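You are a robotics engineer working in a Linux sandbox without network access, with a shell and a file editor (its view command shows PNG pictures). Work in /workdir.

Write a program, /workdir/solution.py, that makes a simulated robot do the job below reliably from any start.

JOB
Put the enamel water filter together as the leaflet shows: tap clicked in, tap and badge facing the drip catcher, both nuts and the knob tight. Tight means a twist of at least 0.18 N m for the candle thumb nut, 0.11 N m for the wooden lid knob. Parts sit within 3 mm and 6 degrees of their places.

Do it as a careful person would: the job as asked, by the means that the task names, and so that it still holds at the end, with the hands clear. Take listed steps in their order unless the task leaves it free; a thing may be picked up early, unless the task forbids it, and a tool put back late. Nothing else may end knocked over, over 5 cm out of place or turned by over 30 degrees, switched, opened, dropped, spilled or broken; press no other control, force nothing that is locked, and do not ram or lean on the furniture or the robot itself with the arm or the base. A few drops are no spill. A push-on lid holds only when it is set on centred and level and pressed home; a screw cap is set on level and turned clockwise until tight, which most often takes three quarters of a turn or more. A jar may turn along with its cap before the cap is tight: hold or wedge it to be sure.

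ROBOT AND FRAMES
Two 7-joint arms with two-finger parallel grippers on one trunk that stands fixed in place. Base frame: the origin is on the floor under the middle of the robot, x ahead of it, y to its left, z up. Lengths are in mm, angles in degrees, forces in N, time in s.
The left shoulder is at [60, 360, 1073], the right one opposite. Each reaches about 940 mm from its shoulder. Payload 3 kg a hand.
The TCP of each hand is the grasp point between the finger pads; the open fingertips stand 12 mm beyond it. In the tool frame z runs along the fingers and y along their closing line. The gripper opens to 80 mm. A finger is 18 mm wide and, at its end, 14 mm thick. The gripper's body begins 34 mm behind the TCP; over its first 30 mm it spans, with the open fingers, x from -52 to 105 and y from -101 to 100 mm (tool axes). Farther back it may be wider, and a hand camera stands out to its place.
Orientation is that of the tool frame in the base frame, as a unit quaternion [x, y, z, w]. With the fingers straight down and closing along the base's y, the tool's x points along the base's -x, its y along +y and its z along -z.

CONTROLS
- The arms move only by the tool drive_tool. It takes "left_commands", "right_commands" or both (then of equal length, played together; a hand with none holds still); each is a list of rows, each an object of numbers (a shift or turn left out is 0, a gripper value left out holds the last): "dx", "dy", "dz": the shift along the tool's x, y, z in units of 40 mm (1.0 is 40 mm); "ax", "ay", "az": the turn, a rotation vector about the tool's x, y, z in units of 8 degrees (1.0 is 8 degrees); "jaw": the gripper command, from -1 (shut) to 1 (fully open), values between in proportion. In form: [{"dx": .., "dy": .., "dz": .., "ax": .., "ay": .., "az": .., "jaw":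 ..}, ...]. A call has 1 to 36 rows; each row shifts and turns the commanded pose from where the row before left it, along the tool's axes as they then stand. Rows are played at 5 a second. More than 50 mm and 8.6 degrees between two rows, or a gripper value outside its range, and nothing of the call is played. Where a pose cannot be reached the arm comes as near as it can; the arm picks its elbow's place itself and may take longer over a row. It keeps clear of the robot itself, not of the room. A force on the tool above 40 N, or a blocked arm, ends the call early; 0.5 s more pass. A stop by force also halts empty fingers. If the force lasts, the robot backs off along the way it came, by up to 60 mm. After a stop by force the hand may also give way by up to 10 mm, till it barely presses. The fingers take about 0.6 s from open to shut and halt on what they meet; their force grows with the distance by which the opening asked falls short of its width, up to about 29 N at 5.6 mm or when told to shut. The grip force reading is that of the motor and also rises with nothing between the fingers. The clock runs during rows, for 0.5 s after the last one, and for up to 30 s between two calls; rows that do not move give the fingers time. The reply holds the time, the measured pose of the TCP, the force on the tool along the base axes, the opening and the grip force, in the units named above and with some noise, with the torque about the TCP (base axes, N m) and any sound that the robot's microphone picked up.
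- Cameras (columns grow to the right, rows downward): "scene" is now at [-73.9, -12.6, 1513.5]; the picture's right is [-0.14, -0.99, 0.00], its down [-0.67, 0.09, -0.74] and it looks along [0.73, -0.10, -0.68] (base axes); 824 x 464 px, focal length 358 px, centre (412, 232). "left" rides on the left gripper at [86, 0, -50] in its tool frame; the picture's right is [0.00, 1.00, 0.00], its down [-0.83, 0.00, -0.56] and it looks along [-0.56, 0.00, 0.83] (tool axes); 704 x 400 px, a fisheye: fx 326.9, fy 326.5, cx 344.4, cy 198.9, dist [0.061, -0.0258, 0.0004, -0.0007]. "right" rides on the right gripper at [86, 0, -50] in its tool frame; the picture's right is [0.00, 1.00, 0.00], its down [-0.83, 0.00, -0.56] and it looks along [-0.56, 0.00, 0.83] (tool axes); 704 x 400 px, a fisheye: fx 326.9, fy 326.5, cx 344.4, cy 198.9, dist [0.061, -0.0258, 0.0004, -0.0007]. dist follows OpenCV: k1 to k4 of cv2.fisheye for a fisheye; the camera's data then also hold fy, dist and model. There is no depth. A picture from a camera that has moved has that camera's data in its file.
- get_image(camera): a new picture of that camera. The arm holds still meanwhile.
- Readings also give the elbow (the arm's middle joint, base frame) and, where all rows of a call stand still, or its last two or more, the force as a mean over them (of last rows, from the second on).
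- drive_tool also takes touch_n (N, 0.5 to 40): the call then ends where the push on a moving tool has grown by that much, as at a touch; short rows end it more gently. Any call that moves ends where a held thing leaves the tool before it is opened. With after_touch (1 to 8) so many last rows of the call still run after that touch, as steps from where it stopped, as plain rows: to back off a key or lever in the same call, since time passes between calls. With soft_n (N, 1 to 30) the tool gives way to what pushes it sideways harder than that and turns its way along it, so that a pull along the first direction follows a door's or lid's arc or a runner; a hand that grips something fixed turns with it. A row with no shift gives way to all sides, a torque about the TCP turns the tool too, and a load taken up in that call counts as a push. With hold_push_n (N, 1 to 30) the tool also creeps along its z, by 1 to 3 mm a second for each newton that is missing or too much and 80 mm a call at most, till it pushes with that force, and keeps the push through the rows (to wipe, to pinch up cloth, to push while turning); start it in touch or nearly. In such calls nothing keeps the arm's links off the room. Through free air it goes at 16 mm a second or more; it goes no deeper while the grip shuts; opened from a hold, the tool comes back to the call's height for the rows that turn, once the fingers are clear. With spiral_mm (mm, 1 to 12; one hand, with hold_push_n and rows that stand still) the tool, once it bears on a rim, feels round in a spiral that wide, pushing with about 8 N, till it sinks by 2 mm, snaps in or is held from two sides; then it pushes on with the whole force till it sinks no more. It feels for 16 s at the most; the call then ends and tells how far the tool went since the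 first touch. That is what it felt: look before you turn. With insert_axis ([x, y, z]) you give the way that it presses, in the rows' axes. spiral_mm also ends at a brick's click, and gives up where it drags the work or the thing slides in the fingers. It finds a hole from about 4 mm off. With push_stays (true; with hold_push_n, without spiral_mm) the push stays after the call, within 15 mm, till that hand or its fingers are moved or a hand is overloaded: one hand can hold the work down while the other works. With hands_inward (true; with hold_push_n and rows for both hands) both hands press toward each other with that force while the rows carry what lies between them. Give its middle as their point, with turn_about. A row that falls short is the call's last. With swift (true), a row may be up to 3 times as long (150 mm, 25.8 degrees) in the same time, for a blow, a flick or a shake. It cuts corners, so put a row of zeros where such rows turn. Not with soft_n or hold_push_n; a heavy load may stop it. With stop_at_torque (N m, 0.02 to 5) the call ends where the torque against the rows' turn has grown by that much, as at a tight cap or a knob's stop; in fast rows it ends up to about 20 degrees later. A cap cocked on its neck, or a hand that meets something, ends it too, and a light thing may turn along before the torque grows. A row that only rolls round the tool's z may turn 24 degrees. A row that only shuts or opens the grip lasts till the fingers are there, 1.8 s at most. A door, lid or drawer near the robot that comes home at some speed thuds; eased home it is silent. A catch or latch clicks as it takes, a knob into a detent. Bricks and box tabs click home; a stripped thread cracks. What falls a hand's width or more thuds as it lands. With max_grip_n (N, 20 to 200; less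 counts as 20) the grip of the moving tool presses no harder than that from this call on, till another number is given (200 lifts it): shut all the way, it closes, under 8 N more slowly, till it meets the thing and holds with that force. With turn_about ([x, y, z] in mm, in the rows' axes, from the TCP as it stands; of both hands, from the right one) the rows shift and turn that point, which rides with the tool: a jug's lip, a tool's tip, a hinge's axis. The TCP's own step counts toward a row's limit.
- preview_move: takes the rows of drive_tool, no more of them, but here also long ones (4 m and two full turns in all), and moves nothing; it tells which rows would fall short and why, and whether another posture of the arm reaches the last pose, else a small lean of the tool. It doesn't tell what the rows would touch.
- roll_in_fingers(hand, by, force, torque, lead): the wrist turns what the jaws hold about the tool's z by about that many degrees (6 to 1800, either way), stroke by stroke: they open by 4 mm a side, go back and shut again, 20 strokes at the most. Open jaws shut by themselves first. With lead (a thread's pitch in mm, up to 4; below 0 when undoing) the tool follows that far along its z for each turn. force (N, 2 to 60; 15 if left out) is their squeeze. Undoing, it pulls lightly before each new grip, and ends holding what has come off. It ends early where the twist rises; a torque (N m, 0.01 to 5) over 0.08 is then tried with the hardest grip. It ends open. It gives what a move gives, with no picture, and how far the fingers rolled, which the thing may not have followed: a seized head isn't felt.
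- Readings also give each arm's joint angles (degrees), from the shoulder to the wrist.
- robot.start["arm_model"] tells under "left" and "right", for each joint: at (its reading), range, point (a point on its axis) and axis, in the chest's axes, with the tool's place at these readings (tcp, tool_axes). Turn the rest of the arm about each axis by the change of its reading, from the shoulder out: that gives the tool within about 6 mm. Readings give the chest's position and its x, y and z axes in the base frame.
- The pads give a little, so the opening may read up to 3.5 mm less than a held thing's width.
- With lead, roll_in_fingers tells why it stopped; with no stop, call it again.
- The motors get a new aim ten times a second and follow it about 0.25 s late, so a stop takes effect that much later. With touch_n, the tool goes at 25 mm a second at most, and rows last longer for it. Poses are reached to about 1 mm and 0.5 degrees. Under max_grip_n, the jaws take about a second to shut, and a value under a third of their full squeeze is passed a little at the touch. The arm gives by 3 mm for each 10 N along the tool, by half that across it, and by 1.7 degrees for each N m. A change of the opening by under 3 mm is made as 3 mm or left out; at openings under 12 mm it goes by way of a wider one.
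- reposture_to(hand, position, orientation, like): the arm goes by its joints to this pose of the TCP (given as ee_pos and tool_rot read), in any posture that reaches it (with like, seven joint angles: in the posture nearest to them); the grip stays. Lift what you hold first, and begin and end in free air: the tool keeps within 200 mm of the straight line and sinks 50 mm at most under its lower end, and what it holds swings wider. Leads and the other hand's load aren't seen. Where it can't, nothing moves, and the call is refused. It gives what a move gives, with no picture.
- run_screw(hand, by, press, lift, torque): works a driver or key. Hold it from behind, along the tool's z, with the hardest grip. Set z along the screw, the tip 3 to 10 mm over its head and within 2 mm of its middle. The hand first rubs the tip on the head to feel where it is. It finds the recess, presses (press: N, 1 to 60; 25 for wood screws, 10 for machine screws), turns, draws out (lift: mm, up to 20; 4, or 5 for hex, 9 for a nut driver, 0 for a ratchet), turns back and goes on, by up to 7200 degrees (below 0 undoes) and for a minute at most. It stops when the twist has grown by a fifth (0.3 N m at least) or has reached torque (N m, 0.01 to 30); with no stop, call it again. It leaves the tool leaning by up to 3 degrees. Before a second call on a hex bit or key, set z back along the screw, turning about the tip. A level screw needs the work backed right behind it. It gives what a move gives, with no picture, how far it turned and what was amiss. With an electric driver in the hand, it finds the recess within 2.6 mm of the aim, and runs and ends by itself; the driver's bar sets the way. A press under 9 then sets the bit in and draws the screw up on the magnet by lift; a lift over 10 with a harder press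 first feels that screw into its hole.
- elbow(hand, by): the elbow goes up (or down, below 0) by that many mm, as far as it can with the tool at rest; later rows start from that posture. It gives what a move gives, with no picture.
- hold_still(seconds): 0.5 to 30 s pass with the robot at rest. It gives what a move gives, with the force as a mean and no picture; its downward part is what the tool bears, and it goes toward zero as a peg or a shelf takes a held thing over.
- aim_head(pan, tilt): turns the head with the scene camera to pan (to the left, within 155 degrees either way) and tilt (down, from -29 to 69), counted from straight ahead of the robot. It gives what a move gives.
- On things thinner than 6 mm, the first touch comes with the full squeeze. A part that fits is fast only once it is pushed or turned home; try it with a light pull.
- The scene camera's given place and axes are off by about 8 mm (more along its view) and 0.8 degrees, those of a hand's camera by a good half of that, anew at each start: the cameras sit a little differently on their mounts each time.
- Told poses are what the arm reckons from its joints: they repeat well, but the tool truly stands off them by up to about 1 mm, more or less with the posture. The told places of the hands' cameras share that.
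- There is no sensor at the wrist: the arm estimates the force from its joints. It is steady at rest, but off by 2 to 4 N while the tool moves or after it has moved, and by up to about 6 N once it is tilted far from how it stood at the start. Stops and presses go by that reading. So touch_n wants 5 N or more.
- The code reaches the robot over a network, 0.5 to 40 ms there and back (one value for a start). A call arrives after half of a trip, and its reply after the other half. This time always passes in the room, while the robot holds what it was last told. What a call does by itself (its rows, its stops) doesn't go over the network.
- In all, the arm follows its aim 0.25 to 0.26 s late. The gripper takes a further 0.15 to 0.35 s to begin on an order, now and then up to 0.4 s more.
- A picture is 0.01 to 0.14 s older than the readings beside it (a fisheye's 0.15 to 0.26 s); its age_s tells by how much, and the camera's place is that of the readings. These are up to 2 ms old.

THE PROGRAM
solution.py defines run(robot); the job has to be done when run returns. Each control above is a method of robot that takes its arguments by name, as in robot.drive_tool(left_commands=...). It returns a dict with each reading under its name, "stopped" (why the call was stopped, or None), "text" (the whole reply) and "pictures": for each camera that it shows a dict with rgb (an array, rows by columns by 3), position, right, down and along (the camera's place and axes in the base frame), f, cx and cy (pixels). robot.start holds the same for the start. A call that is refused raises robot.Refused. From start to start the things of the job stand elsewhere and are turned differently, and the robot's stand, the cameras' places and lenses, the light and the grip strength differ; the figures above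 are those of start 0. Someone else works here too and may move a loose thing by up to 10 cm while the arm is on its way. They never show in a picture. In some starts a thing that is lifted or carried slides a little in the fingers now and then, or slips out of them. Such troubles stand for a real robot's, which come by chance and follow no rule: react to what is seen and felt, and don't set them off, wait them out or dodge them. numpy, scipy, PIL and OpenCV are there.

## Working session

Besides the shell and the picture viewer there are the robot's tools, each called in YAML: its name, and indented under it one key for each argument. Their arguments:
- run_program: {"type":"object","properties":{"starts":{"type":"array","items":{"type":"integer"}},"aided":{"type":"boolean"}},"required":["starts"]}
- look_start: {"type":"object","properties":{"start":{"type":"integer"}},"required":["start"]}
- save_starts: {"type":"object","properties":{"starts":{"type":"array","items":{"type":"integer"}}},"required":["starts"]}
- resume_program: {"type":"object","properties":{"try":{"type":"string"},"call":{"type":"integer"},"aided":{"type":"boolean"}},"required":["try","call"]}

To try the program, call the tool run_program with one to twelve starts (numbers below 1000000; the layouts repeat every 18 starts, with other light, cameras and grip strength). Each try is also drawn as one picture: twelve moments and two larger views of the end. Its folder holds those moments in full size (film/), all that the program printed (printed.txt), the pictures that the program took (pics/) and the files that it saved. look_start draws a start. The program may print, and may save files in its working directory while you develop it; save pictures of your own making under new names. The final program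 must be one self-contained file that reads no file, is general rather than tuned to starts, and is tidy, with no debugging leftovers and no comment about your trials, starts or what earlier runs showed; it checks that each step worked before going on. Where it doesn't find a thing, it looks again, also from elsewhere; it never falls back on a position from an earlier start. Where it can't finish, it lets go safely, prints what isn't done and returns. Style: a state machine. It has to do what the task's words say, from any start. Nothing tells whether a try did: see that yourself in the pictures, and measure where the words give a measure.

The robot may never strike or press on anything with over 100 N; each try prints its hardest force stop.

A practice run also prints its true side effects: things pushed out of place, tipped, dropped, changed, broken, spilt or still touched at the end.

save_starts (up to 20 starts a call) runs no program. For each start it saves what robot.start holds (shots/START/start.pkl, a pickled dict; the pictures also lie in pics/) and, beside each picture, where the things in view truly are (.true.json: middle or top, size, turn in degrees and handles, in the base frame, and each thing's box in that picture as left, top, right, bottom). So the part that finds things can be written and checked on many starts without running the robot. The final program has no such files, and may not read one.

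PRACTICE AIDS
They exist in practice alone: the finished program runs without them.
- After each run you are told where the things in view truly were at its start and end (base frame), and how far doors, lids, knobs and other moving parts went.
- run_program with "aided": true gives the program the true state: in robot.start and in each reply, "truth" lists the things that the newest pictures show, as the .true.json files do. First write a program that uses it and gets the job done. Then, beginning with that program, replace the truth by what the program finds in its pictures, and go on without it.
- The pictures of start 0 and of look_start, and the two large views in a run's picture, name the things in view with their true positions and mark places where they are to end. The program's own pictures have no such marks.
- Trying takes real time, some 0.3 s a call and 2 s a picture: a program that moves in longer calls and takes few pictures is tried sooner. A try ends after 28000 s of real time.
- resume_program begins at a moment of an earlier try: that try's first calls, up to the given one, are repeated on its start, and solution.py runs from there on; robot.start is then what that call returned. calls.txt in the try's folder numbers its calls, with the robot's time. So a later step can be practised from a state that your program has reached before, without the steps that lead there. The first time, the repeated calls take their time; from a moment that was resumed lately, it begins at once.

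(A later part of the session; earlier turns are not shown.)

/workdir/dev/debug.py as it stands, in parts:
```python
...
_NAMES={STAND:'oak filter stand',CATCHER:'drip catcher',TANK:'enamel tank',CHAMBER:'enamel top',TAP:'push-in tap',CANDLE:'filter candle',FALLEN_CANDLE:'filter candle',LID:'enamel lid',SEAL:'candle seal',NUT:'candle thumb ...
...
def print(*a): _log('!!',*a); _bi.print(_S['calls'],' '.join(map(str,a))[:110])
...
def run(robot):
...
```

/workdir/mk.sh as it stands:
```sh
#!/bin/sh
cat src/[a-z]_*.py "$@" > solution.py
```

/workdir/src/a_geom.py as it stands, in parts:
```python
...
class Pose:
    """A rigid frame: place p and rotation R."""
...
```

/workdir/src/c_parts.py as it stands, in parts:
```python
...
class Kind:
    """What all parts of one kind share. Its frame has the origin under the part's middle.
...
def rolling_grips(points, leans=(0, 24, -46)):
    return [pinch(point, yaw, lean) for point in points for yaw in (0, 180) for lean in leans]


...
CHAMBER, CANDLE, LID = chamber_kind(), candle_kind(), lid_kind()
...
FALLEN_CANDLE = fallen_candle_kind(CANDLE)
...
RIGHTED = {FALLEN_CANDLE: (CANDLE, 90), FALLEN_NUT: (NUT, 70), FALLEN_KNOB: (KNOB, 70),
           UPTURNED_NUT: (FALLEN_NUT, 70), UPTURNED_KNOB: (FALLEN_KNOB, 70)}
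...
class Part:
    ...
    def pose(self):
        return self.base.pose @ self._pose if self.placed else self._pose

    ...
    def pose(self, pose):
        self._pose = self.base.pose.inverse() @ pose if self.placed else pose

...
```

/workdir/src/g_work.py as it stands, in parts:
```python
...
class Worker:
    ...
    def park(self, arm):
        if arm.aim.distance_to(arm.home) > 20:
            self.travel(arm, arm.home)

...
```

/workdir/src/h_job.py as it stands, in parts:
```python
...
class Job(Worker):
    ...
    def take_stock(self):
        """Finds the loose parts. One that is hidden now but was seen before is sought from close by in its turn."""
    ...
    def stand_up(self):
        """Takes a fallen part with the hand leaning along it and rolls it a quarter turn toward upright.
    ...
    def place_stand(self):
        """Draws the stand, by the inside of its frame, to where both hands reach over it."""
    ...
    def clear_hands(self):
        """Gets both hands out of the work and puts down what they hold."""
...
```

```bash
cd /workdir && cat > dev/x18.py <<'E'
def _show(job,tag):
    T=job.arms[0].robot.get_image(camera='scene')['truth']
    _bi.print('TRUTH',tag,[(t['name'][-5:],np.round(t['centre']).astype(int).tolist(),t['tilt']) for t in T if t['name'] in('filter candle',)])
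def experiment(job):
    sc=job.scene; job.take_stock()
    p=sc.candles[0]; k=p.kind
    u=Kind(k.name,k.shape,k.solids,k.patches,grips=rolling_grips([Z*58],(0,30,-40,-48,-56)),width=k.width); RIGHTED[u]=(FALLEN_CANDLE,90); _NAMES[u]=_NAMES[k]
    p.kind=u
    try:
        while p.kind is u: job.stand_up()
    except Setback as e: print('setback',e); job.clear_hands()
    for a in job.arms: job.park(a)
    _show(job,'laid')
    p.kind=CANDLE; p.pose=Pose(p.pose.p+[10,-25,0])
    job.place_stand=lambda:None; job.place_stand.__name__='x'
    job.run()
    for a in job.arms: job.park(a)
    _show(job,'end')
E
./mk.sh dev/debug.py dev/x18.py
```

```text
(no output)
```

run_program:
  starts: [4001,4004]
  aided: true

```text
start 4001: the program ran to its end; ended at 121 s after 63 calls; force stops 0; side effects: none; picture: runs/083_start4001/film.png
truly, at the start (base frame, mm): oak filter stand middle [776.0, 90.0, 767.0], turned -90.0 degrees; drip catcher middle [608.0, 270.0, 741.0], turned 20.0 degrees; enamel tank middle [803.0, 307.0, 790.0], turned -92.0 degrees; enamel top chamber middle [889.0, -171.0, 790.0], turned -21.0 degrees; candle seal middle [651.0, -84.0, 735.0], turned -33.0 degrees; filter candle middle [582.0, -45.0, 766.0], turned -119.0 degrees; candle seal middle [583.0, 157.0, 735.0], turned 59.0 degrees; filter candle middle [628.0, -154.0, 766.0], turned -41.0 degrees; enamel lid middle [801.0, 549.0, 755.0], turned -135.0 degrees; push-in tap middle [624.0, 451.0, 772.0], turned -92.0 degrees; candle thumb nut middle [728.0, -194.0, 737.0], turned 9.0 degrees; candle thumb nut middle [617.0, -340.0, 737.0], turned -172.0 degrees; wooden lid knob middle [691.0, -311.0, 741.0], turned 60.0 degrees; tap rest middle [616.0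, 451.0, 742.0], turned -92.0 degrees
truly, at the end (base frame, mm): oak filter stand middle [776.0, 90.0, 767.0], turned -90.0 degrees; drip catcher middle [608.0, 270.0, 741.0], turned 20.0 degrees; enamel tank middle [803.0, 307.0, 790.0], turned -92.0 degrees; enamel top chamber middle [889.0, -171.0, 790.0], turned -21.0 degrees; candle seal middle [651.0, -84.0, 735.0], turned -33.0 degrees; filter candle middle [582.0, -45.0, 766.0], turned -119.0 degrees; candle seal middle [583.0, 157.0, 735.0], turned 59.0 degrees; filter candle middle [628.0, -154.0, 766.0], turned -41.0 degrees; enamel lid middle [801.0, 549.0, 755.0], turned -135.0 degrees; push-in tap middle [624.0, 451.0, 772.0], turned -92.0 degrees; candle thumb nut middle [728.0, -194.0, 737.0], turned 9.0 degrees; candle thumb nut middle [617.0, -340.0, 737.0], turned -172.0 degrees; wooden lid knob middle [691.0, -311.0, 741.0], turned 60.0 degrees; tap rest middle [616.0, 451.0, 742.0], turned -92.0 degrees
30 setback no hand can take the fallen filter candle
TRUTH laid [('andle', [582, -45, 766], 0), ('andle', [628, -154, 766], 0)]
TRUTH end [('andle', [582, -45, 766], 0), ('andle', [628, -154, 766], 0)]

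start 4004: the program ran to its end; ended at 121 s after 63 calls; force stops 0; side effects: none; picture: runs/083_start4004/film.png
truly, at the start (base frame, mm): oak filter stand middle [839.0, -13.0, 767.0], turned -89.0 degrees; drip catcher middle [606.0, 187.0, 741.0], turned 172.0 degrees; enamel tank middle [774.0, 247.0, 790.0], turned -88.0 degrees; enamel top chamber middle [823.0, -265.0, 790.0], turned 14.0 degrees; candle seal middle [612.0, 67.0, 735.0], turned 45.0 degrees; filter candle middle [575.0, -214.0, 766.0], turned -79.0 degrees; candle seal middle [677.0, -346.0, 735.0], turned -164.0 degrees; filter candle middle [762.0, -420.0, 766.0], turned 123.0 degrees; enamel lid middle [795.0, 502.0, 755.0], turned 156.0 degrees; push-in tap middle [615.0, 327.0, 772.0], turned -55.0 degrees; candle thumb nut middle [570.0, -293.0, 737.0], turned 125.0 degrees; candle thumb nut middle [774.0, -519.0, 737.0], turned -26.0 degrees; wooden lid knob middle [612.0, -123.0, 741.0], turned -91.0 degrees; tap rest middle [609.0, 322.0, 742.0], turned -55.0 degrees
truly, at the end (base frame, mm): oak filter stand middle [839.0, -13.0, 767.0], turned -89.0 degrees; drip catcher middle [606.0, 187.0, 741.0], turned 172.0 degrees; enamel tank middle [774.0, 247.0, 790.0], turned -88.0 degrees; enamel top chamber middle [823.0, -265.0, 790.0], turned 14.0 degrees; candle seal middle [612.0, 67.0, 735.0], turned 45.0 degrees; filter candle middle [575.0, -214.0, 766.0], turned -79.0 degrees; candle seal middle [677.0, -346.0, 735.0], turned -164.0 degrees; filter candle middle [762.0, -420.0, 766.0], turned 123.0 degrees; enamel lid middle [795.0, 502.0, 755.0], turned 156.0 degrees; push-in tap middle [615.0, 327.0, 772.0], turned -55.0 degrees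; candle thumb nut middle [570.0, -293.0, 737.0], turned 125.0 degrees; candle thumb nut middle [774.0, -519.0, 737.0], turned -26.0 degrees; wooden lid knob middle [612.0, -123.0, 741.0], turned -91.0 degrees; tap rest middle [609.0, 322.0, 742.0], turned -55.0 degrees; bean packet middle [728.0, 740.0, 750.0], turned -6.0 degrees
30 setback no hand can take the fallen filter candle
TRUTH laid [('andle', [575, -214, 766], 0), ('andle', [762, -420, 766], 0)]
TRUTH end [('andle', [575, -214, 766], 0), ('andle', [762, -420, 766], 0)]
```

```bash
cd /workdir && sed -i 's/(0,30,-40,-48,-56)/(34,42,50,-40,-48)/' dev/x18.py && ./mk.sh dev/debug.py dev/x18.py; cat runs/083_start4001/log.txt | cut -c1-150 | tail -22
```

```text
   0    0 == take_stock
  30   39     yaw tank True -2.2 err [-0.2  0.2  0. ] yaw -0.2
  30   39     yaw top chamber True 68.8 err [ 0.9 -0.4  0. ] yaw -0.2
  30   39   stock missing []
  30   39 == stand_up
  30   39   plan filter candle NONE
  30   39   plan filter candle NONE
  30   39   plan filter candle NONE
  30   39 !! setback no hand can take the fallen filter candle
  32   71 == take_stock
  61  106     yaw tank True -1.6 err [0.1 0.2 0. ] yaw 0.4
  61  106     yaw top chamber True 68.8 err [ 0.7 -0.6  0. ] yaw -0.2
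  61  106   stock missing []
  61  106 == stand_up
  63  121 end; cpu 589 s
```

run_program:
  starts: [4001,4004]
  aided: true

```text
start 4001: the program ran to its end; ended at 209 s after 114 calls; force stops 0; side effects: none; picture: runs/084_start4001/film.png
truly, at the start (base frame, mm): oak filter stand middle [776.0, 90.0, 767.0], turned -90.0 degrees; drip catcher middle [608.0, 270.0, 741.0], turned 20.0 degrees; enamel tank middle [803.0, 307.0, 790.0], turned -92.0 degrees; enamel top chamber middle [889.0, -171.0, 790.0], turned -21.0 degrees; candle seal middle [651.0, -84.0, 735.0], turned -33.0 degrees; filter candle middle [582.0, -45.0, 766.0], turned -119.0 degrees; candle seal middle [583.0, 157.0, 735.0], turned 59.0 degrees; filter candle middle [628.0, -154.0, 766.0], turned -41.0 degrees; enamel lid middle [801.0, 549.0, 755.0], turned -135.0 degrees; push-in tap middle [624.0, 451.0, 772.0], turned -92.0 degrees; candle thumb nut middle [728.0, -194.0, 737.0], turned 9.0 degrees; candle thumb nut middle [617.0, -340.0, 737.0], turned -172.0 degrees; wooden lid knob middle [691.0, -311.0, 741.0], turned 60.0 degrees; tap rest middle [616.0, 451.0, 742.0], turned -92.0 degrees
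truly, at the end (base frame, mm): oak filter stand middle [776.0, 90.0, 767.0], turned -90.0 degrees; drip catcher middle [608.0, 270.0, 741.0], turned 20.0 degrees; enamel tank middle [803.0, 307.0, 790.0], turned -92.0 degrees; enamel top chamber middle [889.0, -171.0, 790.0], turned -21.0 degrees; candle seal middle [651.0, -84.0, 735.0], turned -33.0 degrees; filter candle middle [582.0, -45.0, 766.0], turned -119.0 degrees; candle seal middle [583.0, 157.0, 735.0], turned 59.0 degrees; filter candle middle [794.0, -401.0, 766.0], turned -66.0 degrees; enamel lid middle [801.0, 549.0, 755.0], turned -135.0 degrees; push-in tap middle [624.0, 451.0, 772.0], turned -92.0 degrees; candle thumb nut middle [728.0, -194.0, 737.0], turned 9.0 degrees; candle thumb nut middle [617.0, -340.0, 737.0], turned -172.0 degrees; wooden lid knob middle [691.0, -311.0, 741.0], turned 60.0 degrees; tap rest middle [616.0, 451.0, 742.0], turned -92.0 degrees
TRUTH laid [('andle', [582, -45, 766], 0), ('andle', [736, -420, 751], 90)]
TRUTH end [('andle', [582, -45, 766], 0), ('andle', [794, -401, 766], 0)]

start 4004: the program ran to its end; ended at 207 s after 112 calls; force stops 0; side effects: none; picture: runs/084_start4004/film.png
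truly, at the start (base frame, mm): oak filter stand middle [839.0, -13.0, 767.0], turned -89.0 degrees; drip catcher middle [606.0, 187.0, 741.0], turned 172.0 degrees; enamel tank middle [774.0, 247.0, 790.0], turned -88.0 degrees; enamel top chamber middle [823.0, -265.0, 790.0], turned 14.0 degrees; candle seal middle [612.0, 67.0, 735.0], turned 45.0 degrees; filter candle middle [575.0, -214.0, 766.0], turned -79.0 degrees; candle seal middle [677.0, -346.0, 735.0], turned -164.0 degrees; filter candle middle [762.0, -420.0, 766.0], turned 123.0 degrees; enamel lid middle [795.0, 502.0, 755.0], turned 156.0 degrees; push-in tap middle [615.0, 327.0, 772.0], turned -55.0 degrees; candle thumb nut middle [570.0, -293.0, 737.0], turned 125.0 degrees; candle thumb nut middle [774.0, -519.0, 737.0], turned -26.0 degrees; wooden lid knob middle [612.0, -123.0, 741.0], turned -91.0 degrees; tap rest middle [609.0, 322.0, 742.0], turned -55.0 degrees
truly, at the end (base frame, mm): oak filter stand middle [839.0, -13.0, 767.0], turned -89.0 degrees; drip catcher middle [606.0, 187.0, 741.0], turned 172.0 degrees; enamel tank middle [774.0, 247.0, 790.0], turned -88.0 degrees; enamel top chamber middle [823.0, -265.0, 790.0], turned 14.0 degrees; candle seal middle [612.0, 67.0, 735.0], turned 45.0 degrees; filter candle middle [575.0, -214.0, 766.0], turned -79.0 degrees; candle seal middle [677.0, -346.0, 735.0], turned -164.0 degrees; filter candle middle [650.0, -473.0, 766.0], turned 180.0 degrees; enamel lid middle [795.0, 502.0, 755.0], turned 156.0 degrees; push-in tap middle [615.0, 327.0, 772.0], turned -55.0 degrees; candle thumb nut middle [570.0, -293.0, 737.0], turned 125.0 degrees; candle thumb nut middle [774.0, -519.0, 737.0], turned -26.0 degrees; wooden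 lid knob middle [612.0, -123.0, 741.0], turned -91.0 degrees; tap rest middle [609.0, 322.0, 742.0], turned -55.0 degrees; bean packet middle [728.0, 740.0, 750.0], turned -6.0 degrees
TRUTH laid [('andle', [575, -214, 766], 0), ('andle', [655, -474, 751], 90)]
TRUTH end [('andle', [575, -214, 766], 0), ('andle', [650, -473, 766], 0)]
```

```bash
cd /workdir && ./mk.sh && python3 dev/unused.py && cp -r src src_bak_085 && cp solution.py final_c.py && awk 'length>120' solution.py | wc -l
```

```text
[] 2184
0
```

run_program:
  starts: [5000,5001,5002,5003,5004,5005,5006,5007,5008,5009,5010,5011]

```text
start 5000: the program ran to its end; ended at 1758 s after 1075 calls; force stops 0; side effects: none; picture: runs/085_start5000/film.png
truly, at the start (base frame, mm): oak filter stand middle [784.0, -18.0, 767.0], turned -85.0 degrees; drip catcher middle [626.0, 234.0, 741.0], turned 122.0 degrees; enamel tank middle [833.0, 204.0, 790.0], turned -88.0 degrees; enamel top chamber middle [794.0, -270.0, 790.0], turned -93.0 degrees; candle seal middle [648.0, -409.0, 735.0], turned 20.0 degrees; filter candle middle [651.0, -171.0, 766.0], turned -169.0 degrees; candle seal middle [550.0, -372.0, 735.0], turned -60.0 degrees; filter candle middle [790.0, -429.0, 766.0], turned 26.0 degrees; enamel lid middle [828.0, 454.0, 755.0], turned -140.0 degrees; push-in tap middle [640.0, 366.0, 772.0], turned -103.0 degrees; candle thumb nut middle [651.0, -336.0, 737.0], turned -140.0 degrees; candle thumb nut middle [670.0, -533.0, 737.0], turned -129.0 degrees; wooden lid knob middle [622.0, -246.0, 741.0], turned -127.0 degrees; tap rest middle [632.0, 368.0, 742.0], turned -103.0 degrees
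truly, at the end (base frame, mm): oak filter stand middle [666.0, -28.0, 767.0], turned -89.0 degrees; drip catcher middle [562.0, -30.0, 755.0], turned 91.0 degrees; enamel tank middle [709.0, -29.0, 856.0], turned -89.0 degrees; enamel top chamber middle [709.0, -29.0, 966.0], turned -91.0 degrees; enamel lid middle [709.0, -31.0, 1044.0], turned 156.0 degrees; push-in tap middle [591.0, -31.0, 837.0], turned -89.0 degrees; wooden lid knob middle [709.0, -31.0, 1070.0], turned -38.0 degrees; tap rest middle [632.0, 368.0, 742.0], turned -103.0 degrees; bean packet middle [728.0, 740.0, 750.0], turned -6.0 degrees
fit_knob: the lid knob is no longer in the fingers
The water filter is put together.

start 5001: the program ran to its end; ended at 1787 s after 1062 calls; force stops 0; side effects: none; picture: runs/085_start5001/film.png
truly, at the start (base frame, mm): oak filter stand middle [764.0, 96.0, 767.0], turned -86.0 degrees; drip catcher middle [577.0, 307.0, 741.0], turned 125.0 degrees; enamel tank middle [757.0, 343.0, 790.0], turned 86.0 degrees; enamel top chamber middle [916.0, -125.0, 790.0], turned 6.0 degrees; candle seal middle [679.0, -96.0, 735.0], turned -44.0 degrees; filter candle middle [698.0, -395.0, 766.0], turned -87.0 degrees; candle seal middle [577.0, 49.0, 735.0], turned 52.0 degrees; filter candle middle [694.0, -174.0, 766.0], turned -140.0 degrees; enamel lid middle [728.0, 617.0, 755.0], turned 52.0 degrees; push-in tap middle [605.0, 423.0, 772.0], turned -61.0 degrees; candle thumb nut middle [576.0, 151.0, 737.0], turned -167.0 degrees; candle thumb nut middle [574.0, -325.0, 737.0], turned -51.0 degrees; wooden lid knob middle [834.0, -328.0, 741.0], turned -4.0 degrees; tap rest middle [598.0, 419.0, 742.0], turned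 -61.0 degrees
truly, at the end (base frame, mm): oak filter stand middle [663.0, 4.0, 767.0], turned -83.0 degrees; drip catcher middle [560.0, -9.0, 755.0], turned -83.0 degrees; enamel tank middle [706.0, 9.0, 856.0], turned -82.0 degrees; enamel top chamber middle [706.0, 10.0, 966.0], turned -84.0 degrees; enamel lid middle [706.0, 10.0, 1044.0], turned -37.0 degrees; push-in tap middle [589.0, -7.0, 837.0], turned -82.0 degrees; wooden lid knob middle [706.0, 10.0, 1070.0], turned 72.0 degrees; tap rest middle [598.0, 419.0, 742.0], turned -61.0 degrees
truly, parts that move: yellow mailer right inner wall turns from 90 (shut) to 0 (open) degrees: 0 at the start, 0 to 0 on the way, 0 at the end
The water filter is put together.

start 5002: the program ran to its end; ended at 2272 s after 1398 calls; force stops 0; side effects: none; picture: runs/085_start5002/film.png
truly, at the start (base frame, mm): oak filter stand middle [825.0, -84.0, 767.0], turned -76.0 degrees; drip catcher middle [589.0, 19.0, 741.0], turned -20.0 degrees; enamel tank middle [806.0, 170.0, 790.0], turned -3.0 degrees; enamel top chamber middle [818.0, -327.0, 790.0], turned -95.0 degrees; candle seal middle [602.0, -203.0, 735.0], turned -101.0 degrees; filter candle middle [704.0, -554.0, 766.0], turned -76.0 degrees; candle seal middle [685.0, -328.0, 735.0], turned -78.0 degrees; filter candle middle [667.0, -388.0, 766.0], turned -93.0 degrees; enamel lid middle [746.0, 415.0, 755.0], turned 87.0 degrees; push-in tap middle [606.0, 199.0, 772.0], turned -126.0 degrees; candle thumb nut middle [769.0, -453.0, 737.0], turned 86.0 degrees; candle thumb nut middle [624.0, -104.0, 737.0], turned -171.0 degrees; wooden lid knob middle [614.0, -265.0, 741.0], turned -21.0 degrees; tap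 rest middle [600.0, 203.0, 742.0], turned -126.0 degrees
truly, at the end (base frame, mm): oak filter stand middle [664.0, -49.0, 767.0], turned -96.0 degrees; drip catcher middle [561.0, -38.0, 755.0], turned 84.0 degrees; enamel tank middle [708.0, -54.0, 856.0], turned -94.0 degrees; enamel top chamber middle [708.0, -55.0, 966.0], turned -97.0 degrees; enamel lid middle [708.0, -54.0, 1044.0], turned 46.0 degrees; push-in tap middle [590.0, -46.0, 837.0], turned -94.0 degrees; wooden lid knob middle [708.0, -54.0, 1070.0], turned -33.0 degrees; bean packet middle [728.0, 640.0, 750.0], turned -6.0 degrees
truly, parts that move: yellow mailer right inner wall turns from 90 (shut) to 0 (open) degrees: 0 at the start, 0 to 0 on the way, 0 at the end
The water filter is put together.

start 5003: the program ran to its end; ended at 1783 s after 1030 calls; force stops 0; side effects: none; picture: runs/085_start5003/film.png
truly, at the start (base frame, mm): oak filter stand middle [839.0, 36.0, 767.0], turned -85.0 degrees; drip catcher middle [640.0, 255.0, 741.0], turned 32.0 degrees; enamel tank middle [820.0, 288.0, 790.0], turned 9.0 degrees; enamel top chamber middle [815.0, -234.0, 790.0], turned 153.0 degrees; candle seal middle [652.0, 38.0, 735.0], turned -100.0 degrees; filter candle middle [653.0, -340.0, 766.0], turned -138.0 degrees; candle seal middle [568.0, -435.0, 735.0], turned -178.0 degrees; filter candle middle [621.0, -238.0, 766.0], turned -54.0 degrees; enamel lid middle [717.0, 530.0, 755.0], turned -95.0 degrees; push-in tap middle [634.0, 371.0, 772.0], turned -91.0 degrees; candle thumb nut middle [580.0, -167.0, 737.0], turned -166.0 degrees; candle thumb nut middle [597.0, -78.0, 737.0], turned 124.0 degrees; wooden lid knob middle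 [559.0, -16.0, 741.0], turned -18.0 degrees; tap rest middle [626.0, 371.0, 742.0], turned -91.0 degrees
truly, at the end (base frame, mm): oak filter stand middle [663.0, -27.0, 767.0], turned -89.0 degrees; drip catcher middle [559.0, -30.0, 755.0], turned -89.0 degrees; enamel tank middle [707.0, -26.0, 856.0], turned -88.0 degrees; enamel top chamber middle [708.0, -27.0, 966.0], turned -91.0 degrees; enamel lid middle [707.0, -26.0, 1044.0], turned -161.0 degrees; push-in tap middle [589.0, -30.0, 837.0], turned -88.0 degrees; wooden lid knob middle [707.0, -26.0, 1070.0], turned 110.0 degrees; tap rest middle [626.0, 371.0, 742.0], turned -91.0 degrees
The water filter is put together.

start 5004: the program ran to its end; ended at 11 s after 7 calls; force stops 0; side effects: none; picture: runs/085_start5004/film.png
truly, at the start (base frame, mm): oak filter stand middle [812.0, -127.0, 767.0], turned -88.0 degrees; drip catcher middle [629.0, 91.0, 741.0], turned -79.0 degrees; enamel tank middle [853.0, 143.0, 790.0], turned -139.0 degrees; enamel top chamber middle [807.0, -337.0, 790.0], turned -89.0 degrees; candle seal middle [595.0, -37.0, 735.0], turned -99.0 degrees; filter candle middle [656.0, -389.0, 766.0], turned -82.0 degrees; candle seal middle [804.0, -525.0, 735.0], turned 121.0 degrees; filter candle middle [887.0, -560.0, 766.0], turned -118.0 degrees; enamel lid middle [816.0, 416.0, 755.0], turned 157.0 degrees; push-in tap middle [686.0, 185.0, 772.0], turned -109.0 degrees; candle thumb nut middle [608.0, -241.0, 737.0], turned -161.0 degrees; candle thumb nut middle [741.0, -558.0, 737.0], turned -172.0 degrees; wooden lid knob middle [673.0, -605.0, 741.0], turned -35.0 degrees; tap rest middle [679.0, 188.0, 742.0], turned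 -109.0 degrees
truly, at the end (base frame, mm): oak filter stand middle [812.0, -127.0, 767.0], turned -88.0 degrees; drip catcher middle [629.0, 91.0, 741.0], turned -79.0 degrees; enamel tank middle [853.0, 143.0, 790.0], turned -139.0 degrees; enamel top chamber middle [807.0, -337.0, 790.0], turned -89.0 degrees; candle seal middle [595.0, -37.0, 735.0], turned -99.0 degrees; filter candle middle [656.0, -389.0, 766.0], turned -82.0 degrees; candle seal middle [804.0, -525.0, 735.0], turned 121.0 degrees; filter candle middle [887.0, -560.0, 766.0], turned -118.0 degrees; enamel lid middle [816.0, 416.0, 755.0], turned 157.0 degrees; push-in tap middle [686.0, 185.0, 772.0], turned -109.0 degrees; candle thumb nut middle [608.0, -241.0, 737.0], turned -161.0 degrees; candle thumb nut middle [741.0, -558.0, 737.0], turned -172.0 degrees; wooden lid knob middle [673.0, -605.0, 741.0], turned -35.0 degrees; bean packet middle [728.0, 640.0, 750.0], turned -6.0 degrees
take_stock: there is no free way for the right hand
take_stock: there is no free way for the right hand
take_stock: there is no free way for the right hand
take_stock: there is no free way for the right hand
take_stock: there is no free way for the right hand
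take_stock: there is no free way for the right hand
Not done: tank, top chamber, lid, filter candle, filter candle, lid knob, thumb nut, thumb nut, candle seal, candle seal, drip catcher, tap

start 5005: the program ran to its end; ended at 1769 s after 1033 calls; force stops 0; side effects: none; picture: runs/085_start5005/film.png
truly, at the start (base frame, mm): oak filter stand middle [769.0, 41.0, 767.0], turned -87.0 degrees; drip catcher middle [574.0, 310.0, 741.0], turned -89.0 degrees; enamel tank middle [818.0, 308.0, 790.0], turned -106.0 degrees; enamel top chamber middle [833.0, -172.0, 790.0], turned -92.0 degrees; candle seal middle [583.0, -61.0, 735.0], turned 13.0 degrees; filter candle middle [738.0, -372.0, 766.0], turned -11.0 degrees; candle seal middle [674.0, -234.0, 735.0], turned -14.0 degrees; filter candle middle [627.0, -134.0, 766.0], turned -55.0 degrees; enamel lid middle [745.0, 581.0, 755.0], turned 152.0 degrees; push-in tap middle [615.0, 412.0, 772.0], turned -104.0 degrees; candle thumb nut middle [585.0, 23.0, 737.0], turned -75.0 degrees; candle thumb nut middle [635.0, -373.0, 737.0], turned 100.0 degrees; wooden lid knob middle [866.0, -330.0, 741.0], turned 96.0 degrees; tap rest middle [607.0, 414.0, 742.0], turned -104.0 degrees
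truly, at the end (base frame, mm): oak filter stand middle [665.0, 10.0, 767.0], turned -84.0 degrees; drip catcher middle [561.0, 0.0, 755.0], turned -84.0 degrees; enamel tank middle [708.0, 16.0, 856.0], turned -83.0 degrees; enamel top chamber middle [707.0, 17.0, 966.0], turned -83.0 degrees; enamel lid middle [708.0, 18.0, 1044.0], turned 63.0 degrees; push-in tap middle [591.0, 1.0, 837.0], turned -83.0 degrees; wooden lid knob middle [708.0, 18.0, 1070.0], turned 65.0 degrees; tap rest middle [607.0, 414.0, 742.0], turned -104.0 degrees
truly, parts that move: yellow mailer right inner wall turns from 90 (shut) to 0 (open) degrees: 0 at the start, 0 to 0 on the way, 0 at the end
The water filter is put together.

start 5006: the program ran to its end; ended at 2020 s after 1201 calls; force stops 0; side effects: none; picture: runs/085_start5006/film.png
truly, at the start (base frame, mm): oak filter stand middle [791.0, 102.0, 767.0], turned -86.0 degrees; drip catcher middle [563.0, 249.0, 741.0], turned -82.0 degrees; enamel tank middle [886.0, 333.0, 790.0], turned -86.0 degrees; enamel top chamber middle [929.0, -167.0, 790.0], turned -32.0 degrees; candle seal middle [552.0, -81.0, 735.0], turned -156.0 degrees; filter candle middle [931.0, -332.0, 766.0], turned -50.0 degrees; candle seal middle [632.0, -358.0, 735.0], turned -169.0 degrees; filter candle middle [575.0, -230.0, 766.0], turned -107.0 degrees; enamel lid middle [827.0, 582.0, 755.0], turned 94.0 degrees; push-in tap middle [721.0, 326.0, 772.0], turned -127.0 degrees; candle thumb nut middle [591.0, 131.0, 737.0], turned 1.0 degrees; candle thumb nut middle [718.0, -118.0, 737.0], turned 2.0 degrees; wooden lid knob middle [774.0, -216.0, 741.0], turned -166.0 degrees; tap rest middle [714.0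, 331.0, 742.0], turned -127.0 degrees
truly, at the end (base frame, mm): oak filter stand middle [666.0, -35.0, 767.0], turned -88.0 degrees; drip catcher middle [562.0, -38.0, 755.0], turned -88.0 degrees; enamel tank middle [710.0, -34.0, 856.0], turned -88.0 degrees; enamel top chamber middle [709.0, -35.0, 966.0], turned -89.0 degrees; enamel lid middle [709.0, -34.0, 1044.0], turned 76.0 degrees; push-in tap middle [592.0, -39.0, 837.0], turned -88.0 degrees; wooden lid knob middle [709.0, -34.0, 1070.0], turned 178.0 degrees; tap rest middle [714.0, 331.0, 742.0], turned -127.0 degrees
truly, parts that move: yellow mailer right inner wall turns from 90 (shut) to 0 (open) degrees: 0 at the start, 0 to 0 on the way, 0 at the end
place_lid: the lid is no longer in the fingers
The water filter is put together.

start 5007: the program ran to its end; ended at 1088 s after 769 calls; force stops 0; side effects: none; picture: runs/085_start5007/film.png
truly, at the start (base frame, mm): oak filter stand middle [749.0, -21.0, 767.0], turned -86.0 degrees; drip catcher middle [644.0, 161.0, 741.0], turned -108.0 degrees; enamel tank middle [867.0, 218.0, 790.0], turned -79.0 degrees; enamel top chamber middle [886.0, -240.0, 790.0], turned -1.0 degrees; candle seal middle [680.0, -347.0, 735.0], turned 58.0 degrees; filter candle middle [733.0, -210.0, 766.0], turned -129.0 degrees; candle seal middle [753.0, -481.0, 735.0], turned 164.0 degrees; filter candle middle [592.0, -249.0, 766.0], turned 36.0 degrees; enamel lid middle [799.0, 433.0, 755.0], turned 178.0 degrees; push-in tap middle [682.0, 292.0, 772.0], turned -95.0 degrees; candle thumb nut middle [619.0, -171.0, 737.0], turned -117.0 degrees; candle thumb nut middle [626.0, -448.0, 737.0], turned 77.0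 degrees; wooden lid knob middle [755.0, -311.0, 741.0], turned 12.0 degrees; tap rest middle [674.0, 293.0, 742.0], turned -95.0 degrees
truly, at the end (base frame, mm): oak filter stand middle [663.0, -40.0, 767.0], turned -90.0 degrees; drip catcher middle [559.0, -40.0, 755.0], turned 90.0 degrees; enamel tank middle [706.0, -38.0, 856.0], turned -89.0 degrees; enamel top chamber middle [842.0, -261.0, 796.0], turned -1.0 degrees; candle seal middle [680.0, -347.0, 735.0], turned 58.0 degrees; filter candle middle [733.0, -210.0, 766.0], turned -129.0 degrees; candle seal middle [753.0, -481.0, 735.0], turned 164.0 degrees; filter candle middle [592.0, -249.0, 766.0], turned 36.0 degrees; enamel lid middle [799.0, 433.0, 755.0], turned 178.0 degrees; push-in tap middle [587.0, -41.0, 837.0], turned -89.0 degrees; candle thumb nut middle [619.0, -171.0, 737.0], turned -117.0 degrees; candle thumb nut middle [626.0, -448.0, 737.0], turned 77.0 degrees; wooden lid knob middle [755.0, -311.0, 741.0], turned 12.0 degrees; tap rest middle [674.0, 293.0, 742.0], turned -95.0 degrees; bean packet middle [728.0, 740.0, 750.0], turned -6.0 degrees
truly, parts that move: yellow mailer right inner wall turns from 90 (shut) to 0 (open) degrees: 0 at the start, 0 to 0 on the way, 0 at the end
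place_chamber: the top chamber is no longer in the fingers
place_chamber: the top chamber is not where it was seen last
place_chamber: the top chamber is not where it was seen last
place_chamber: the top chamber is not where it was seen last
place_chamber: the top chamber is not where it was seen last
place_chamber: the top chamber is not where it was seen last
Not done: top chamber, lid, filter candle, filter candle, lid knob, thumb nut, thumb nut, candle seal, candle seal

start 5008: the program ran to its end; ended at 1751 s after 1069 calls; force stops 0; side effects: none; picture: runs/085_start5008/film.png
truly, at the start (base frame, mm): oak filter stand middle [776.0, -110.0, 767.0], turned -90.0 degrees; drip catcher middle [625.0, 61.0, 741.0], turned 67.0 degrees; enamel tank middle [876.0, 120.0, 790.0], turned -103.0 degrees; enamel top chamber middle [875.0, -346.0, 790.0], turned -160.0 degrees; candle seal middle [596.0, -253.0, 735.0], turned 95.0 degrees; filter candle middle [655.0, -370.0, 766.0], turned -133.0 degrees; candle seal middle [841.0, -493.0, 735.0], turned -144.0 degrees; filter candle middle [691.0, -502.0, 766.0], turned 140.0 degrees; enamel lid middle [722.0, 355.0, 755.0], turned -79.0 degrees; push-in tap middle [607.0, 177.0, 772.0], turned -112.0 degrees; candle thumb nut middle [591.0, -189.0, 737.0], turned 30.0 degrees; candle thumb nut middle [573.0, -468.0, 737.0], turned -126.0 degrees; wooden lid knob middle [613.0, -611.0, 741.0], turned -79.0 degrees; tap rest middle [600.0, 180.0, 742.0], turned -112.0 degrees
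truly, at the end (base frame, mm): oak filter stand middle [664.0, -110.0, 767.0], turned -90.0 degrees; drip catcher middle [560.0, -111.0, 755.0], turned 90.0 degrees; enamel tank middle [708.0, -109.0, 856.0], turned -89.0 degrees; enamel top chamber middle [708.0, -110.0, 966.0], turned -90.0 degrees; enamel lid middle [709.0, -110.0, 1044.0], turned -155.0 degrees; push-in tap middle [589.0, -112.0, 837.0], turned -89.0 degrees; wooden lid knob middle [709.0, -110.0, 1070.0], turned 57.0 degrees; bean packet middle [728.0, 640.0, 750.0], turned -6.0 degrees
truly, parts that move: yellow mailer right inner wall turns from 90 (shut) to 0 (open) degrees: 0 at the start, 0 to 0 on the way, 0 at the end
The water filter is put together.

start 5009: the program ran to its end; ended at 1804 s after 1096 calls; force stops 0; side effects: none; picture: runs/085_start5009/film.png
truly, at the start (base frame, mm): oak filter stand middle [776.0, 90.0, 767.0], turned -90.0 degrees; drip catcher middle [608.0, 270.0, 741.0], turned 20.0 degrees; enamel tank middle [803.0, 307.0, 790.0], turned -92.0 degrees; enamel top chamber middle [889.0, -171.0, 790.0], turned -21.0 degrees; candle seal middle [651.0, -84.0, 735.0], turned -33.0 degrees; filter candle middle [582.0, -45.0, 766.0], turned -119.0 degrees; candle seal middle [583.0, 157.0, 735.0], turned 59.0 degrees; filter candle middle [628.0, -154.0, 766.0], turned -41.0 degrees; enamel lid middle [801.0, 549.0, 755.0], turned -135.0 degrees; push-in tap middle [624.0, 451.0, 772.0], turned -92.0 degrees; candle thumb nut middle [728.0, -194.0, 737.0], turned 9.0 degrees; candle thumb nut middle [617.0, -340.0, 737.0], turned -172.0 degrees; wooden lid knob middle [691.0, -311.0, 741.0], turned 60.0 degrees; tap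 rest middle [616.0, 451.0, 742.0], turned -92.0 degrees
truly, at the end (base frame, mm): oak filter stand middle [666.0, -3.0, 767.0], turned -87.0 degrees; drip catcher middle [562.0, -9.0, 755.0], turned -87.0 degrees; enamel tank middle [709.0, 0.0, 856.0], turned -87.0 degrees; enamel top chamber middle [708.0, 0.0, 966.0], turned -88.0 degrees; enamel lid middle [709.0, 1.0, 1044.0], turned 136.0 degrees; push-in tap middle [591.0, -6.0, 837.0], turned -87.0 degrees; wooden lid knob middle [709.0, 1.0, 1070.0], turned 162.0 degrees; tap rest middle [616.0, 451.0, 742.0], turned -92.0 degrees
The water filter is put together.

start 5010: the program ran to its end; ended at 1787 s after 1053 calls; force stops 0; side effects: none; picture: runs/085_start5010/film.png
truly, at the start (base frame, mm): oak filter stand middle [740.0, -28.0, 767.0], turned -88.0 degrees; drip catcher middle [601.0, 232.0, 741.0], turned -86.0 degrees; enamel tank middle [865.0, 210.0, 790.0], turned -83.0 degrees; enamel top chamber middle [850.0, -284.0, 790.0], turned -152.0 degrees; candle seal middle [653.0, -296.0, 735.0], turned -96.0 degrees; filter candle middle [587.0, -467.0, 766.0], turned -152.0 degrees; candle seal middle [582.0, -176.0, 735.0], turned -58.0 degrees; filter candle middle [644.0, -238.0, 766.0], turned -172.0 degrees; enamel lid middle [728.0, 513.0, 755.0], turned 140.0 degrees; push-in tap middle [690.0, 333.0, 772.0], turned -59.0 degrees; candle thumb nut middle [573.0, -238.0, 737.0], turned -45.0 degrees; candle thumb nut middle [693.0, -387.0, 737.0], turned -96.0 degrees; wooden lid knob middle [561.0, -66.0, 741.0], turned 89.0 degrees; tap rest middle [684.0, 329.0, 742.0], turned -59.0 degrees
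truly, at the end (base frame, mm): oak filter stand middle [663.0, -38.0, 767.0], turned -90.0 degrees; drip catcher middle [560.0, -38.0, 755.0], turned -90.0 degrees; enamel tank middle [707.0, -36.0, 856.0], turned -89.0 degrees; enamel top chamber middle [706.0, -37.0, 966.0], turned -89.0 degrees; enamel lid middle [706.0, -37.0, 1044.0], turned 76.0 degrees; push-in tap middle [588.0, -38.0, 837.0], turned -89.0 degrees; wooden lid knob middle [706.0, -37.0, 1070.0], turned -95.0 degrees; tap rest middle [684.0, 329.0, 742.0], turned -59.0 degrees; bean packet middle [728.0, 740.0, 750.0], turned -6.0 degrees
truly, parts that move: yellow mailer right inner wall turns from 90 (shut) to 0 (open) degrees: 0 at the start, 0 to 0 on the way, 0 at the end
place_tank: the tank is no longer in the fingers
The water filter is put together.

start 5011: the program ran to its end; ended at 1843 s after 1099 calls; force stops 0; side effects: none; picture: runs/085_start5011/film.png
truly, at the start (base frame, mm): oak filter stand middle [820.0, 33.0, 767.0], turned -94.0 degrees; drip catcher middle [687.0, 280.0, 741.0], turned -136.0 degrees; enamel tank middle [839.0, 280.0, 790.0], turned -91.0 degrees; enamel top chamber middle [816.0, -210.0, 790.0], turned -87.0 degrees; candle seal middle [571.0, -114.0, 735.0], turned 109.0 degrees; filter candle middle [654.0, -122.0, 766.0], turned -153.0 degrees; candle seal middle [854.0, -342.0, 735.0], turned -156.0 degrees; filter candle middle [648.0, -346.0, 766.0], turned 51.0 degrees; enamel lid middle [824.0, 542.0, 755.0], turned -45.0 degrees; push-in tap middle [695.0, 371.0, 772.0], turned -81.0 degrees; candle thumb nut middle [628.0, 8.0, 737.0], turned -14.0 degrees; candle thumb nut middle [648.0, -280.0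, 737.0], turned -67.0 degrees; wooden lid knob middle [665.0, -412.0, 741.0], turned 74.0 degrees; tap rest middle [687.0, 370.0, 742.0], turned -81.0 degrees
truly, at the end (base frame, mm): oak filter stand middle [663.0, 21.0, 767.0], turned -90.0 degrees; drip catcher middle [559.0, 22.0, 755.0], turned -90.0 degrees; enamel tank middle [708.0, 20.0, 856.0], turned -91.0 degrees; enamel top chamber middle [707.0, 22.0, 966.0], turned -91.0 degrees; enamel lid middle [708.0, 22.0, 1044.0], turned -157.0 degrees; push-in tap middle [589.0, 22.0, 837.0], turned -91.0 degrees; wooden lid knob middle [708.0, 22.0, 1070.0], turned 126.0 degrees; tap rest middle [687.0, 370.0, 742.0], turned -81.0 degrees
The water filter is put together.
```

```bash
cd /workdir; cat runs/085_start5004/calls.txt | cut -c1-260; cat src/e_arm.py
```

```text
1 1.1 s drive_tool
2 2.4 s drive_tool
3 3.7 s drive_tool
4 5.0 s drive_tool
5 6.2 s drive_tool
6 7.5 s drive_tool
7 11.0 s drive_tool


# ---------------------------------------------------------------- arms

FAST, CARRY, SLOW, CREEP, FEEL = 230.0, 120.0, 50.0, 15.0, 5.0
MAX_ROLL = 155.0
GIVE = 0.6

# The gripper as spheres (x, y, z, radius) in the tool frame; a finger's y counts from its pad.
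FINGER = np.array([[x, y, z, r] for x in (-2.5, 2.5) for y, z, r in ((7, 5, 7), (9, -7, 8.5))] + [[0, 16, -21, 13]])
PALM = np.array([[x, y, -47, 13] for x in (-13, 0, 13) for y in range(-88, 89, 16)]
                + [[0, y, z, 28] for y in (-76, -38, 0, 38, 76) for z in (-70, -98)]
                + [[-38, 0, -54, 18], [-38, 0, -76, 18], [50, 0, -86, 14], [88, 0, -54, 18], [90, 0, -72, 20]]
                + [[0, -60, -133, 34], [0, 0, -130, 48], [0, 0, -170, 50], [0, 0, -215, 58]])
# The forearm as spheres (share of the way from wrist to elbow, offset to the left, radius).
FOREARM = np.array([[0, 0, 60], [0, 75, 60], [0.2, 75, 55], [0.2, 10, 45], [0.4, 50, 60], [0.6, 10, 68], [0.8, 0, 68]])


class Arm:
    """One arm: its readings, its reach and bulk, what it holds, and its moves in base coordinates."""

    def __init__(self, robot, side):
        self.robot, self.side, self.sign = robot, side, 1 if side == "left" else -1
        self.shoulder = np.array([60.0, 360.0 * self.sign, 1073.0])
        self.home = hand([580, 500 * self.sign, 1090], 0)
        self.lens, self.sounds = Lens(), ""
        self.load = self.hold = self.first_hold = self.way_out = None
        self.read(robot.start)
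        self.aim = self.pose

    def read(self, reply):
        def value(name):
            return np.array(reply[f"{self.side}_{name}"], float)
        self.pose = Pose(value("ee_pos"), Rotation.from_quat(value("tool_rot")).as_matrix())
        self.opening, self.force, self.torque = float(value("opening")), value("ft_force"), value("ft_torque")
        self.joints, self.stopped = value("joint angles"), reply["stopped"]
        self.sounds += "".join(line for line in reply["text"].splitlines() if line.startswith("heard"))

    def mid_yaw(self, point):
        """The hand's yaw at that point with the wrist's last joint in the middle of its range."""
        return azimuth(point - self.shoulder) - 45 * self.sign

    def roll(self, pose):
        return wrap(hand_angles(pose)[0] - self.mid_yaw(pose.p))

    def limb(self, pose):
        """The arm at a pose with its elbow up.

        Gives the distance from the shoulder to the wrist (the straight arm spans 719 mm), the way
        from the wrist to the elbow and roughly the angle at the wrist, which may flip over near 10 degrees.
        """
        fingers = pose.R[:, 2]
        back = self.shoulder - pose.p + 207 * fingers
        offset = unit(back - (back @ fingers) * fingers)
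        back -= 88 * offset
        stretch = float(np.linalg.norm(back))
        back, span = back / stretch, min(stretch, 718)
        along = (span ** 2 + 393 ** 2 - 326 ** 2) / (2 * span)
        forearm = along * back + np.sqrt(max(393 ** 2 - along ** 2, 0)) * unit(Z - back[2] * back)
        return stretch, forearm, np.degrees(np.arctan2(forearm @ offset, -forearm @ fingers))

    def strain(self, pose, reserve=0.0):
        """How near a pose is to the ends of the arm's range, less a reserve: 0 well within, inf beyond."""
        stretch, _, bend = self.limb(pose)
        if not 336 + reserve < stretch < 708 - reserve or bend < reserve - 10:
            return np.inf
        roll = abs(self.roll(pose))
        if roll > MAX_ROLL - reserve:
            return np.inf
        excess = np.maximum([stretch - 670, 450 - stretch, roll - 110, 22 - bend], 0)
        return float(np.sum(excess / [15, 30, 30, 4]))

    def body(self, pose, opening, since=None):
        """Spheres that fill the fingers, the hand and the forearm at a pose.

        They leave the elbow room to wander aside, the more the farther the hand has turned since a pose.
        """
        finger = FINGER + [0, opening / 2, 0, 0]
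        spheres = np.vstack([finger, finger * [1, -1, 1, 1], PALM])
        fingers, forearm = pose.R[:, 2], self.limb(pose)[1]
        left = unit(np.cross(fingers, forearm))
        limb = 88 * np.cross(left, fingers) - 207 * fingers + FOREARM[:, :2] @ [forearm, left]
        since = since or pose
        across = wrap(self.mid_yaw(pose.p) - self.mid_yaw(since.p))
        swing = turn(fingers, min(6 + abs(across) + abs(self.roll(pose) - self.roll(since)) / 3, 30))
        return np.vstack([np.c_[pose(spheres[:, :3]), spheres[:, 3]],
                          *(np.c_[pose.p + each, FOREARM[:, 2]] for each in (limb, limb @ swing, limb @ swing.T))])

    def between(self, start, end, step, swing):
        """Poses on the straight way to end, at most step mm and swing degrees apart.

        The hand turns the way round that keeps the wrist within its range.
        """
        (_, lean0), (_, lean1) = hand_angles(start), hand_angles(end)
        yaw0, yaw1 = (self.mid_yaw(pose.p) + self.roll(pose) for pose in (start, end))
        angle = np.hypot(yaw1 - yaw0, np.linalg.norm(lean1 - lean0))
        count = int(max(start.distance_to(end) / step, angle / swing)) + 1
        return [hand(start.p + s * (end.p - start.p), yaw0 + s * (yaw1 - yaw0), lean0 + s * (lean1 - lean0))
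                for s in np.arange(1, count + 1) / count]

    def play(self, rows, **options):
        """Plays rows; tells whether they ran to their end."""
        for k in range(0, len(rows), 36):
            self.read(self.robot.drive_tool(**{f"{self.side}_commands": rows[k:k + 36]}, **options))
            if self.stopped:
                self.aim = self.pose
                return False
        return True

    def move(self, *targets, speed=FAST, **options):
        """Goes straight from target to target; tells whether it got to the last.

        Rows count in tenths of a mm, so each one makes up for the rounding of the one before.
        """
        rows, last = [], self.aim
        for target in targets:
            for pose in self.between(last, target, speed / 5, np.clip(speed / 20, 1, 8)):
                step = last.inverse() @ pose
                shift, spin = step.p.round(1), Rotation.from_matrix(step.R).as_rotvec(degrees=True)
                rows.append(dict(zip(("dx", "dy", "dz", "ax", "ay", "az"), np.r_[shift / 40, spin / 8].tolist())))
                last = Pose(last(shift), pose.R)
            rows.append({})
        if self.play(rows, **options):
            self.aim = last
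            if self.pose.distance_to(last) < 12 and self.pose.angle_to(last) < 5:
                return True
            self.aim = self.pose
        return False

    def settle(self, target):
        """Goes to a target close by and takes out what is left between it and the measured pose."""
        self.move(target, speed=SLOW)
        for _ in range(3):
            if self.stopped or self.pose.distance_to(target) < 0.35:
                break
            self.aim = Pose(target.p - 0.7 * (target.p - self.pose.p), self.pose.R)
            self.move(target, speed=SLOW)

    def press(self, rows, force, **options):
        """Plays rows while the tool pushes with that force, for which its aim stays ahead of it."""
        through = self.play(rows, hold_push_n=force, **options)
        if through:
            self.aim = self.pose @ Pose(Z * GIVE * force)
        return through

    def jaws(self, opening):
        self.play([{"jaw": float(np.clip(opening / 40 - 1, -1, 1))}, {}, {}])

    def grips(self, kind):
        return self.opening > 1.5 and abs(self.opening - kind.width) < 4

    def rest(self):
        self.read(self.robot.hold_still(seconds=0.5))

    def unwind(self):
        """Brings the elbow back over the arm, where body() takes it to be, if it has wandered to a side."""
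        pitch, swing = np.radians(self.joints[1:3])
        if abs(np.sin(pitch) * np.sin(swing)) > 0.06:
            like = self.joints + 1.3 * self.joints[2] * np.array([np.cos(pitch), 0, -1, 0, 0, 0, 0])
            orientation = Rotation.from_matrix(self.aim.R).as_quat().tolist()
            with contextlib.suppress(self.robot.Refused):
                self.read(self.robot.reposture_to(hand=self.side, position=self.aim.p.tolist(),
                                                  orientation=orientation, like=like.tolist()))
            self.aim = self.pose

    def look(self):
        self.rest()
        picture = self.robot.get_image(camera=self.side)["pictures"][self.side]
        return View(picture, self.lens, self.pose, self.opening)
```

save_starts:
  starts: [5004]

```text
shots/5004: start.pkl, pics/000_scene.true.json, pics/000_right.true.json, pics/000_left.true.json
```

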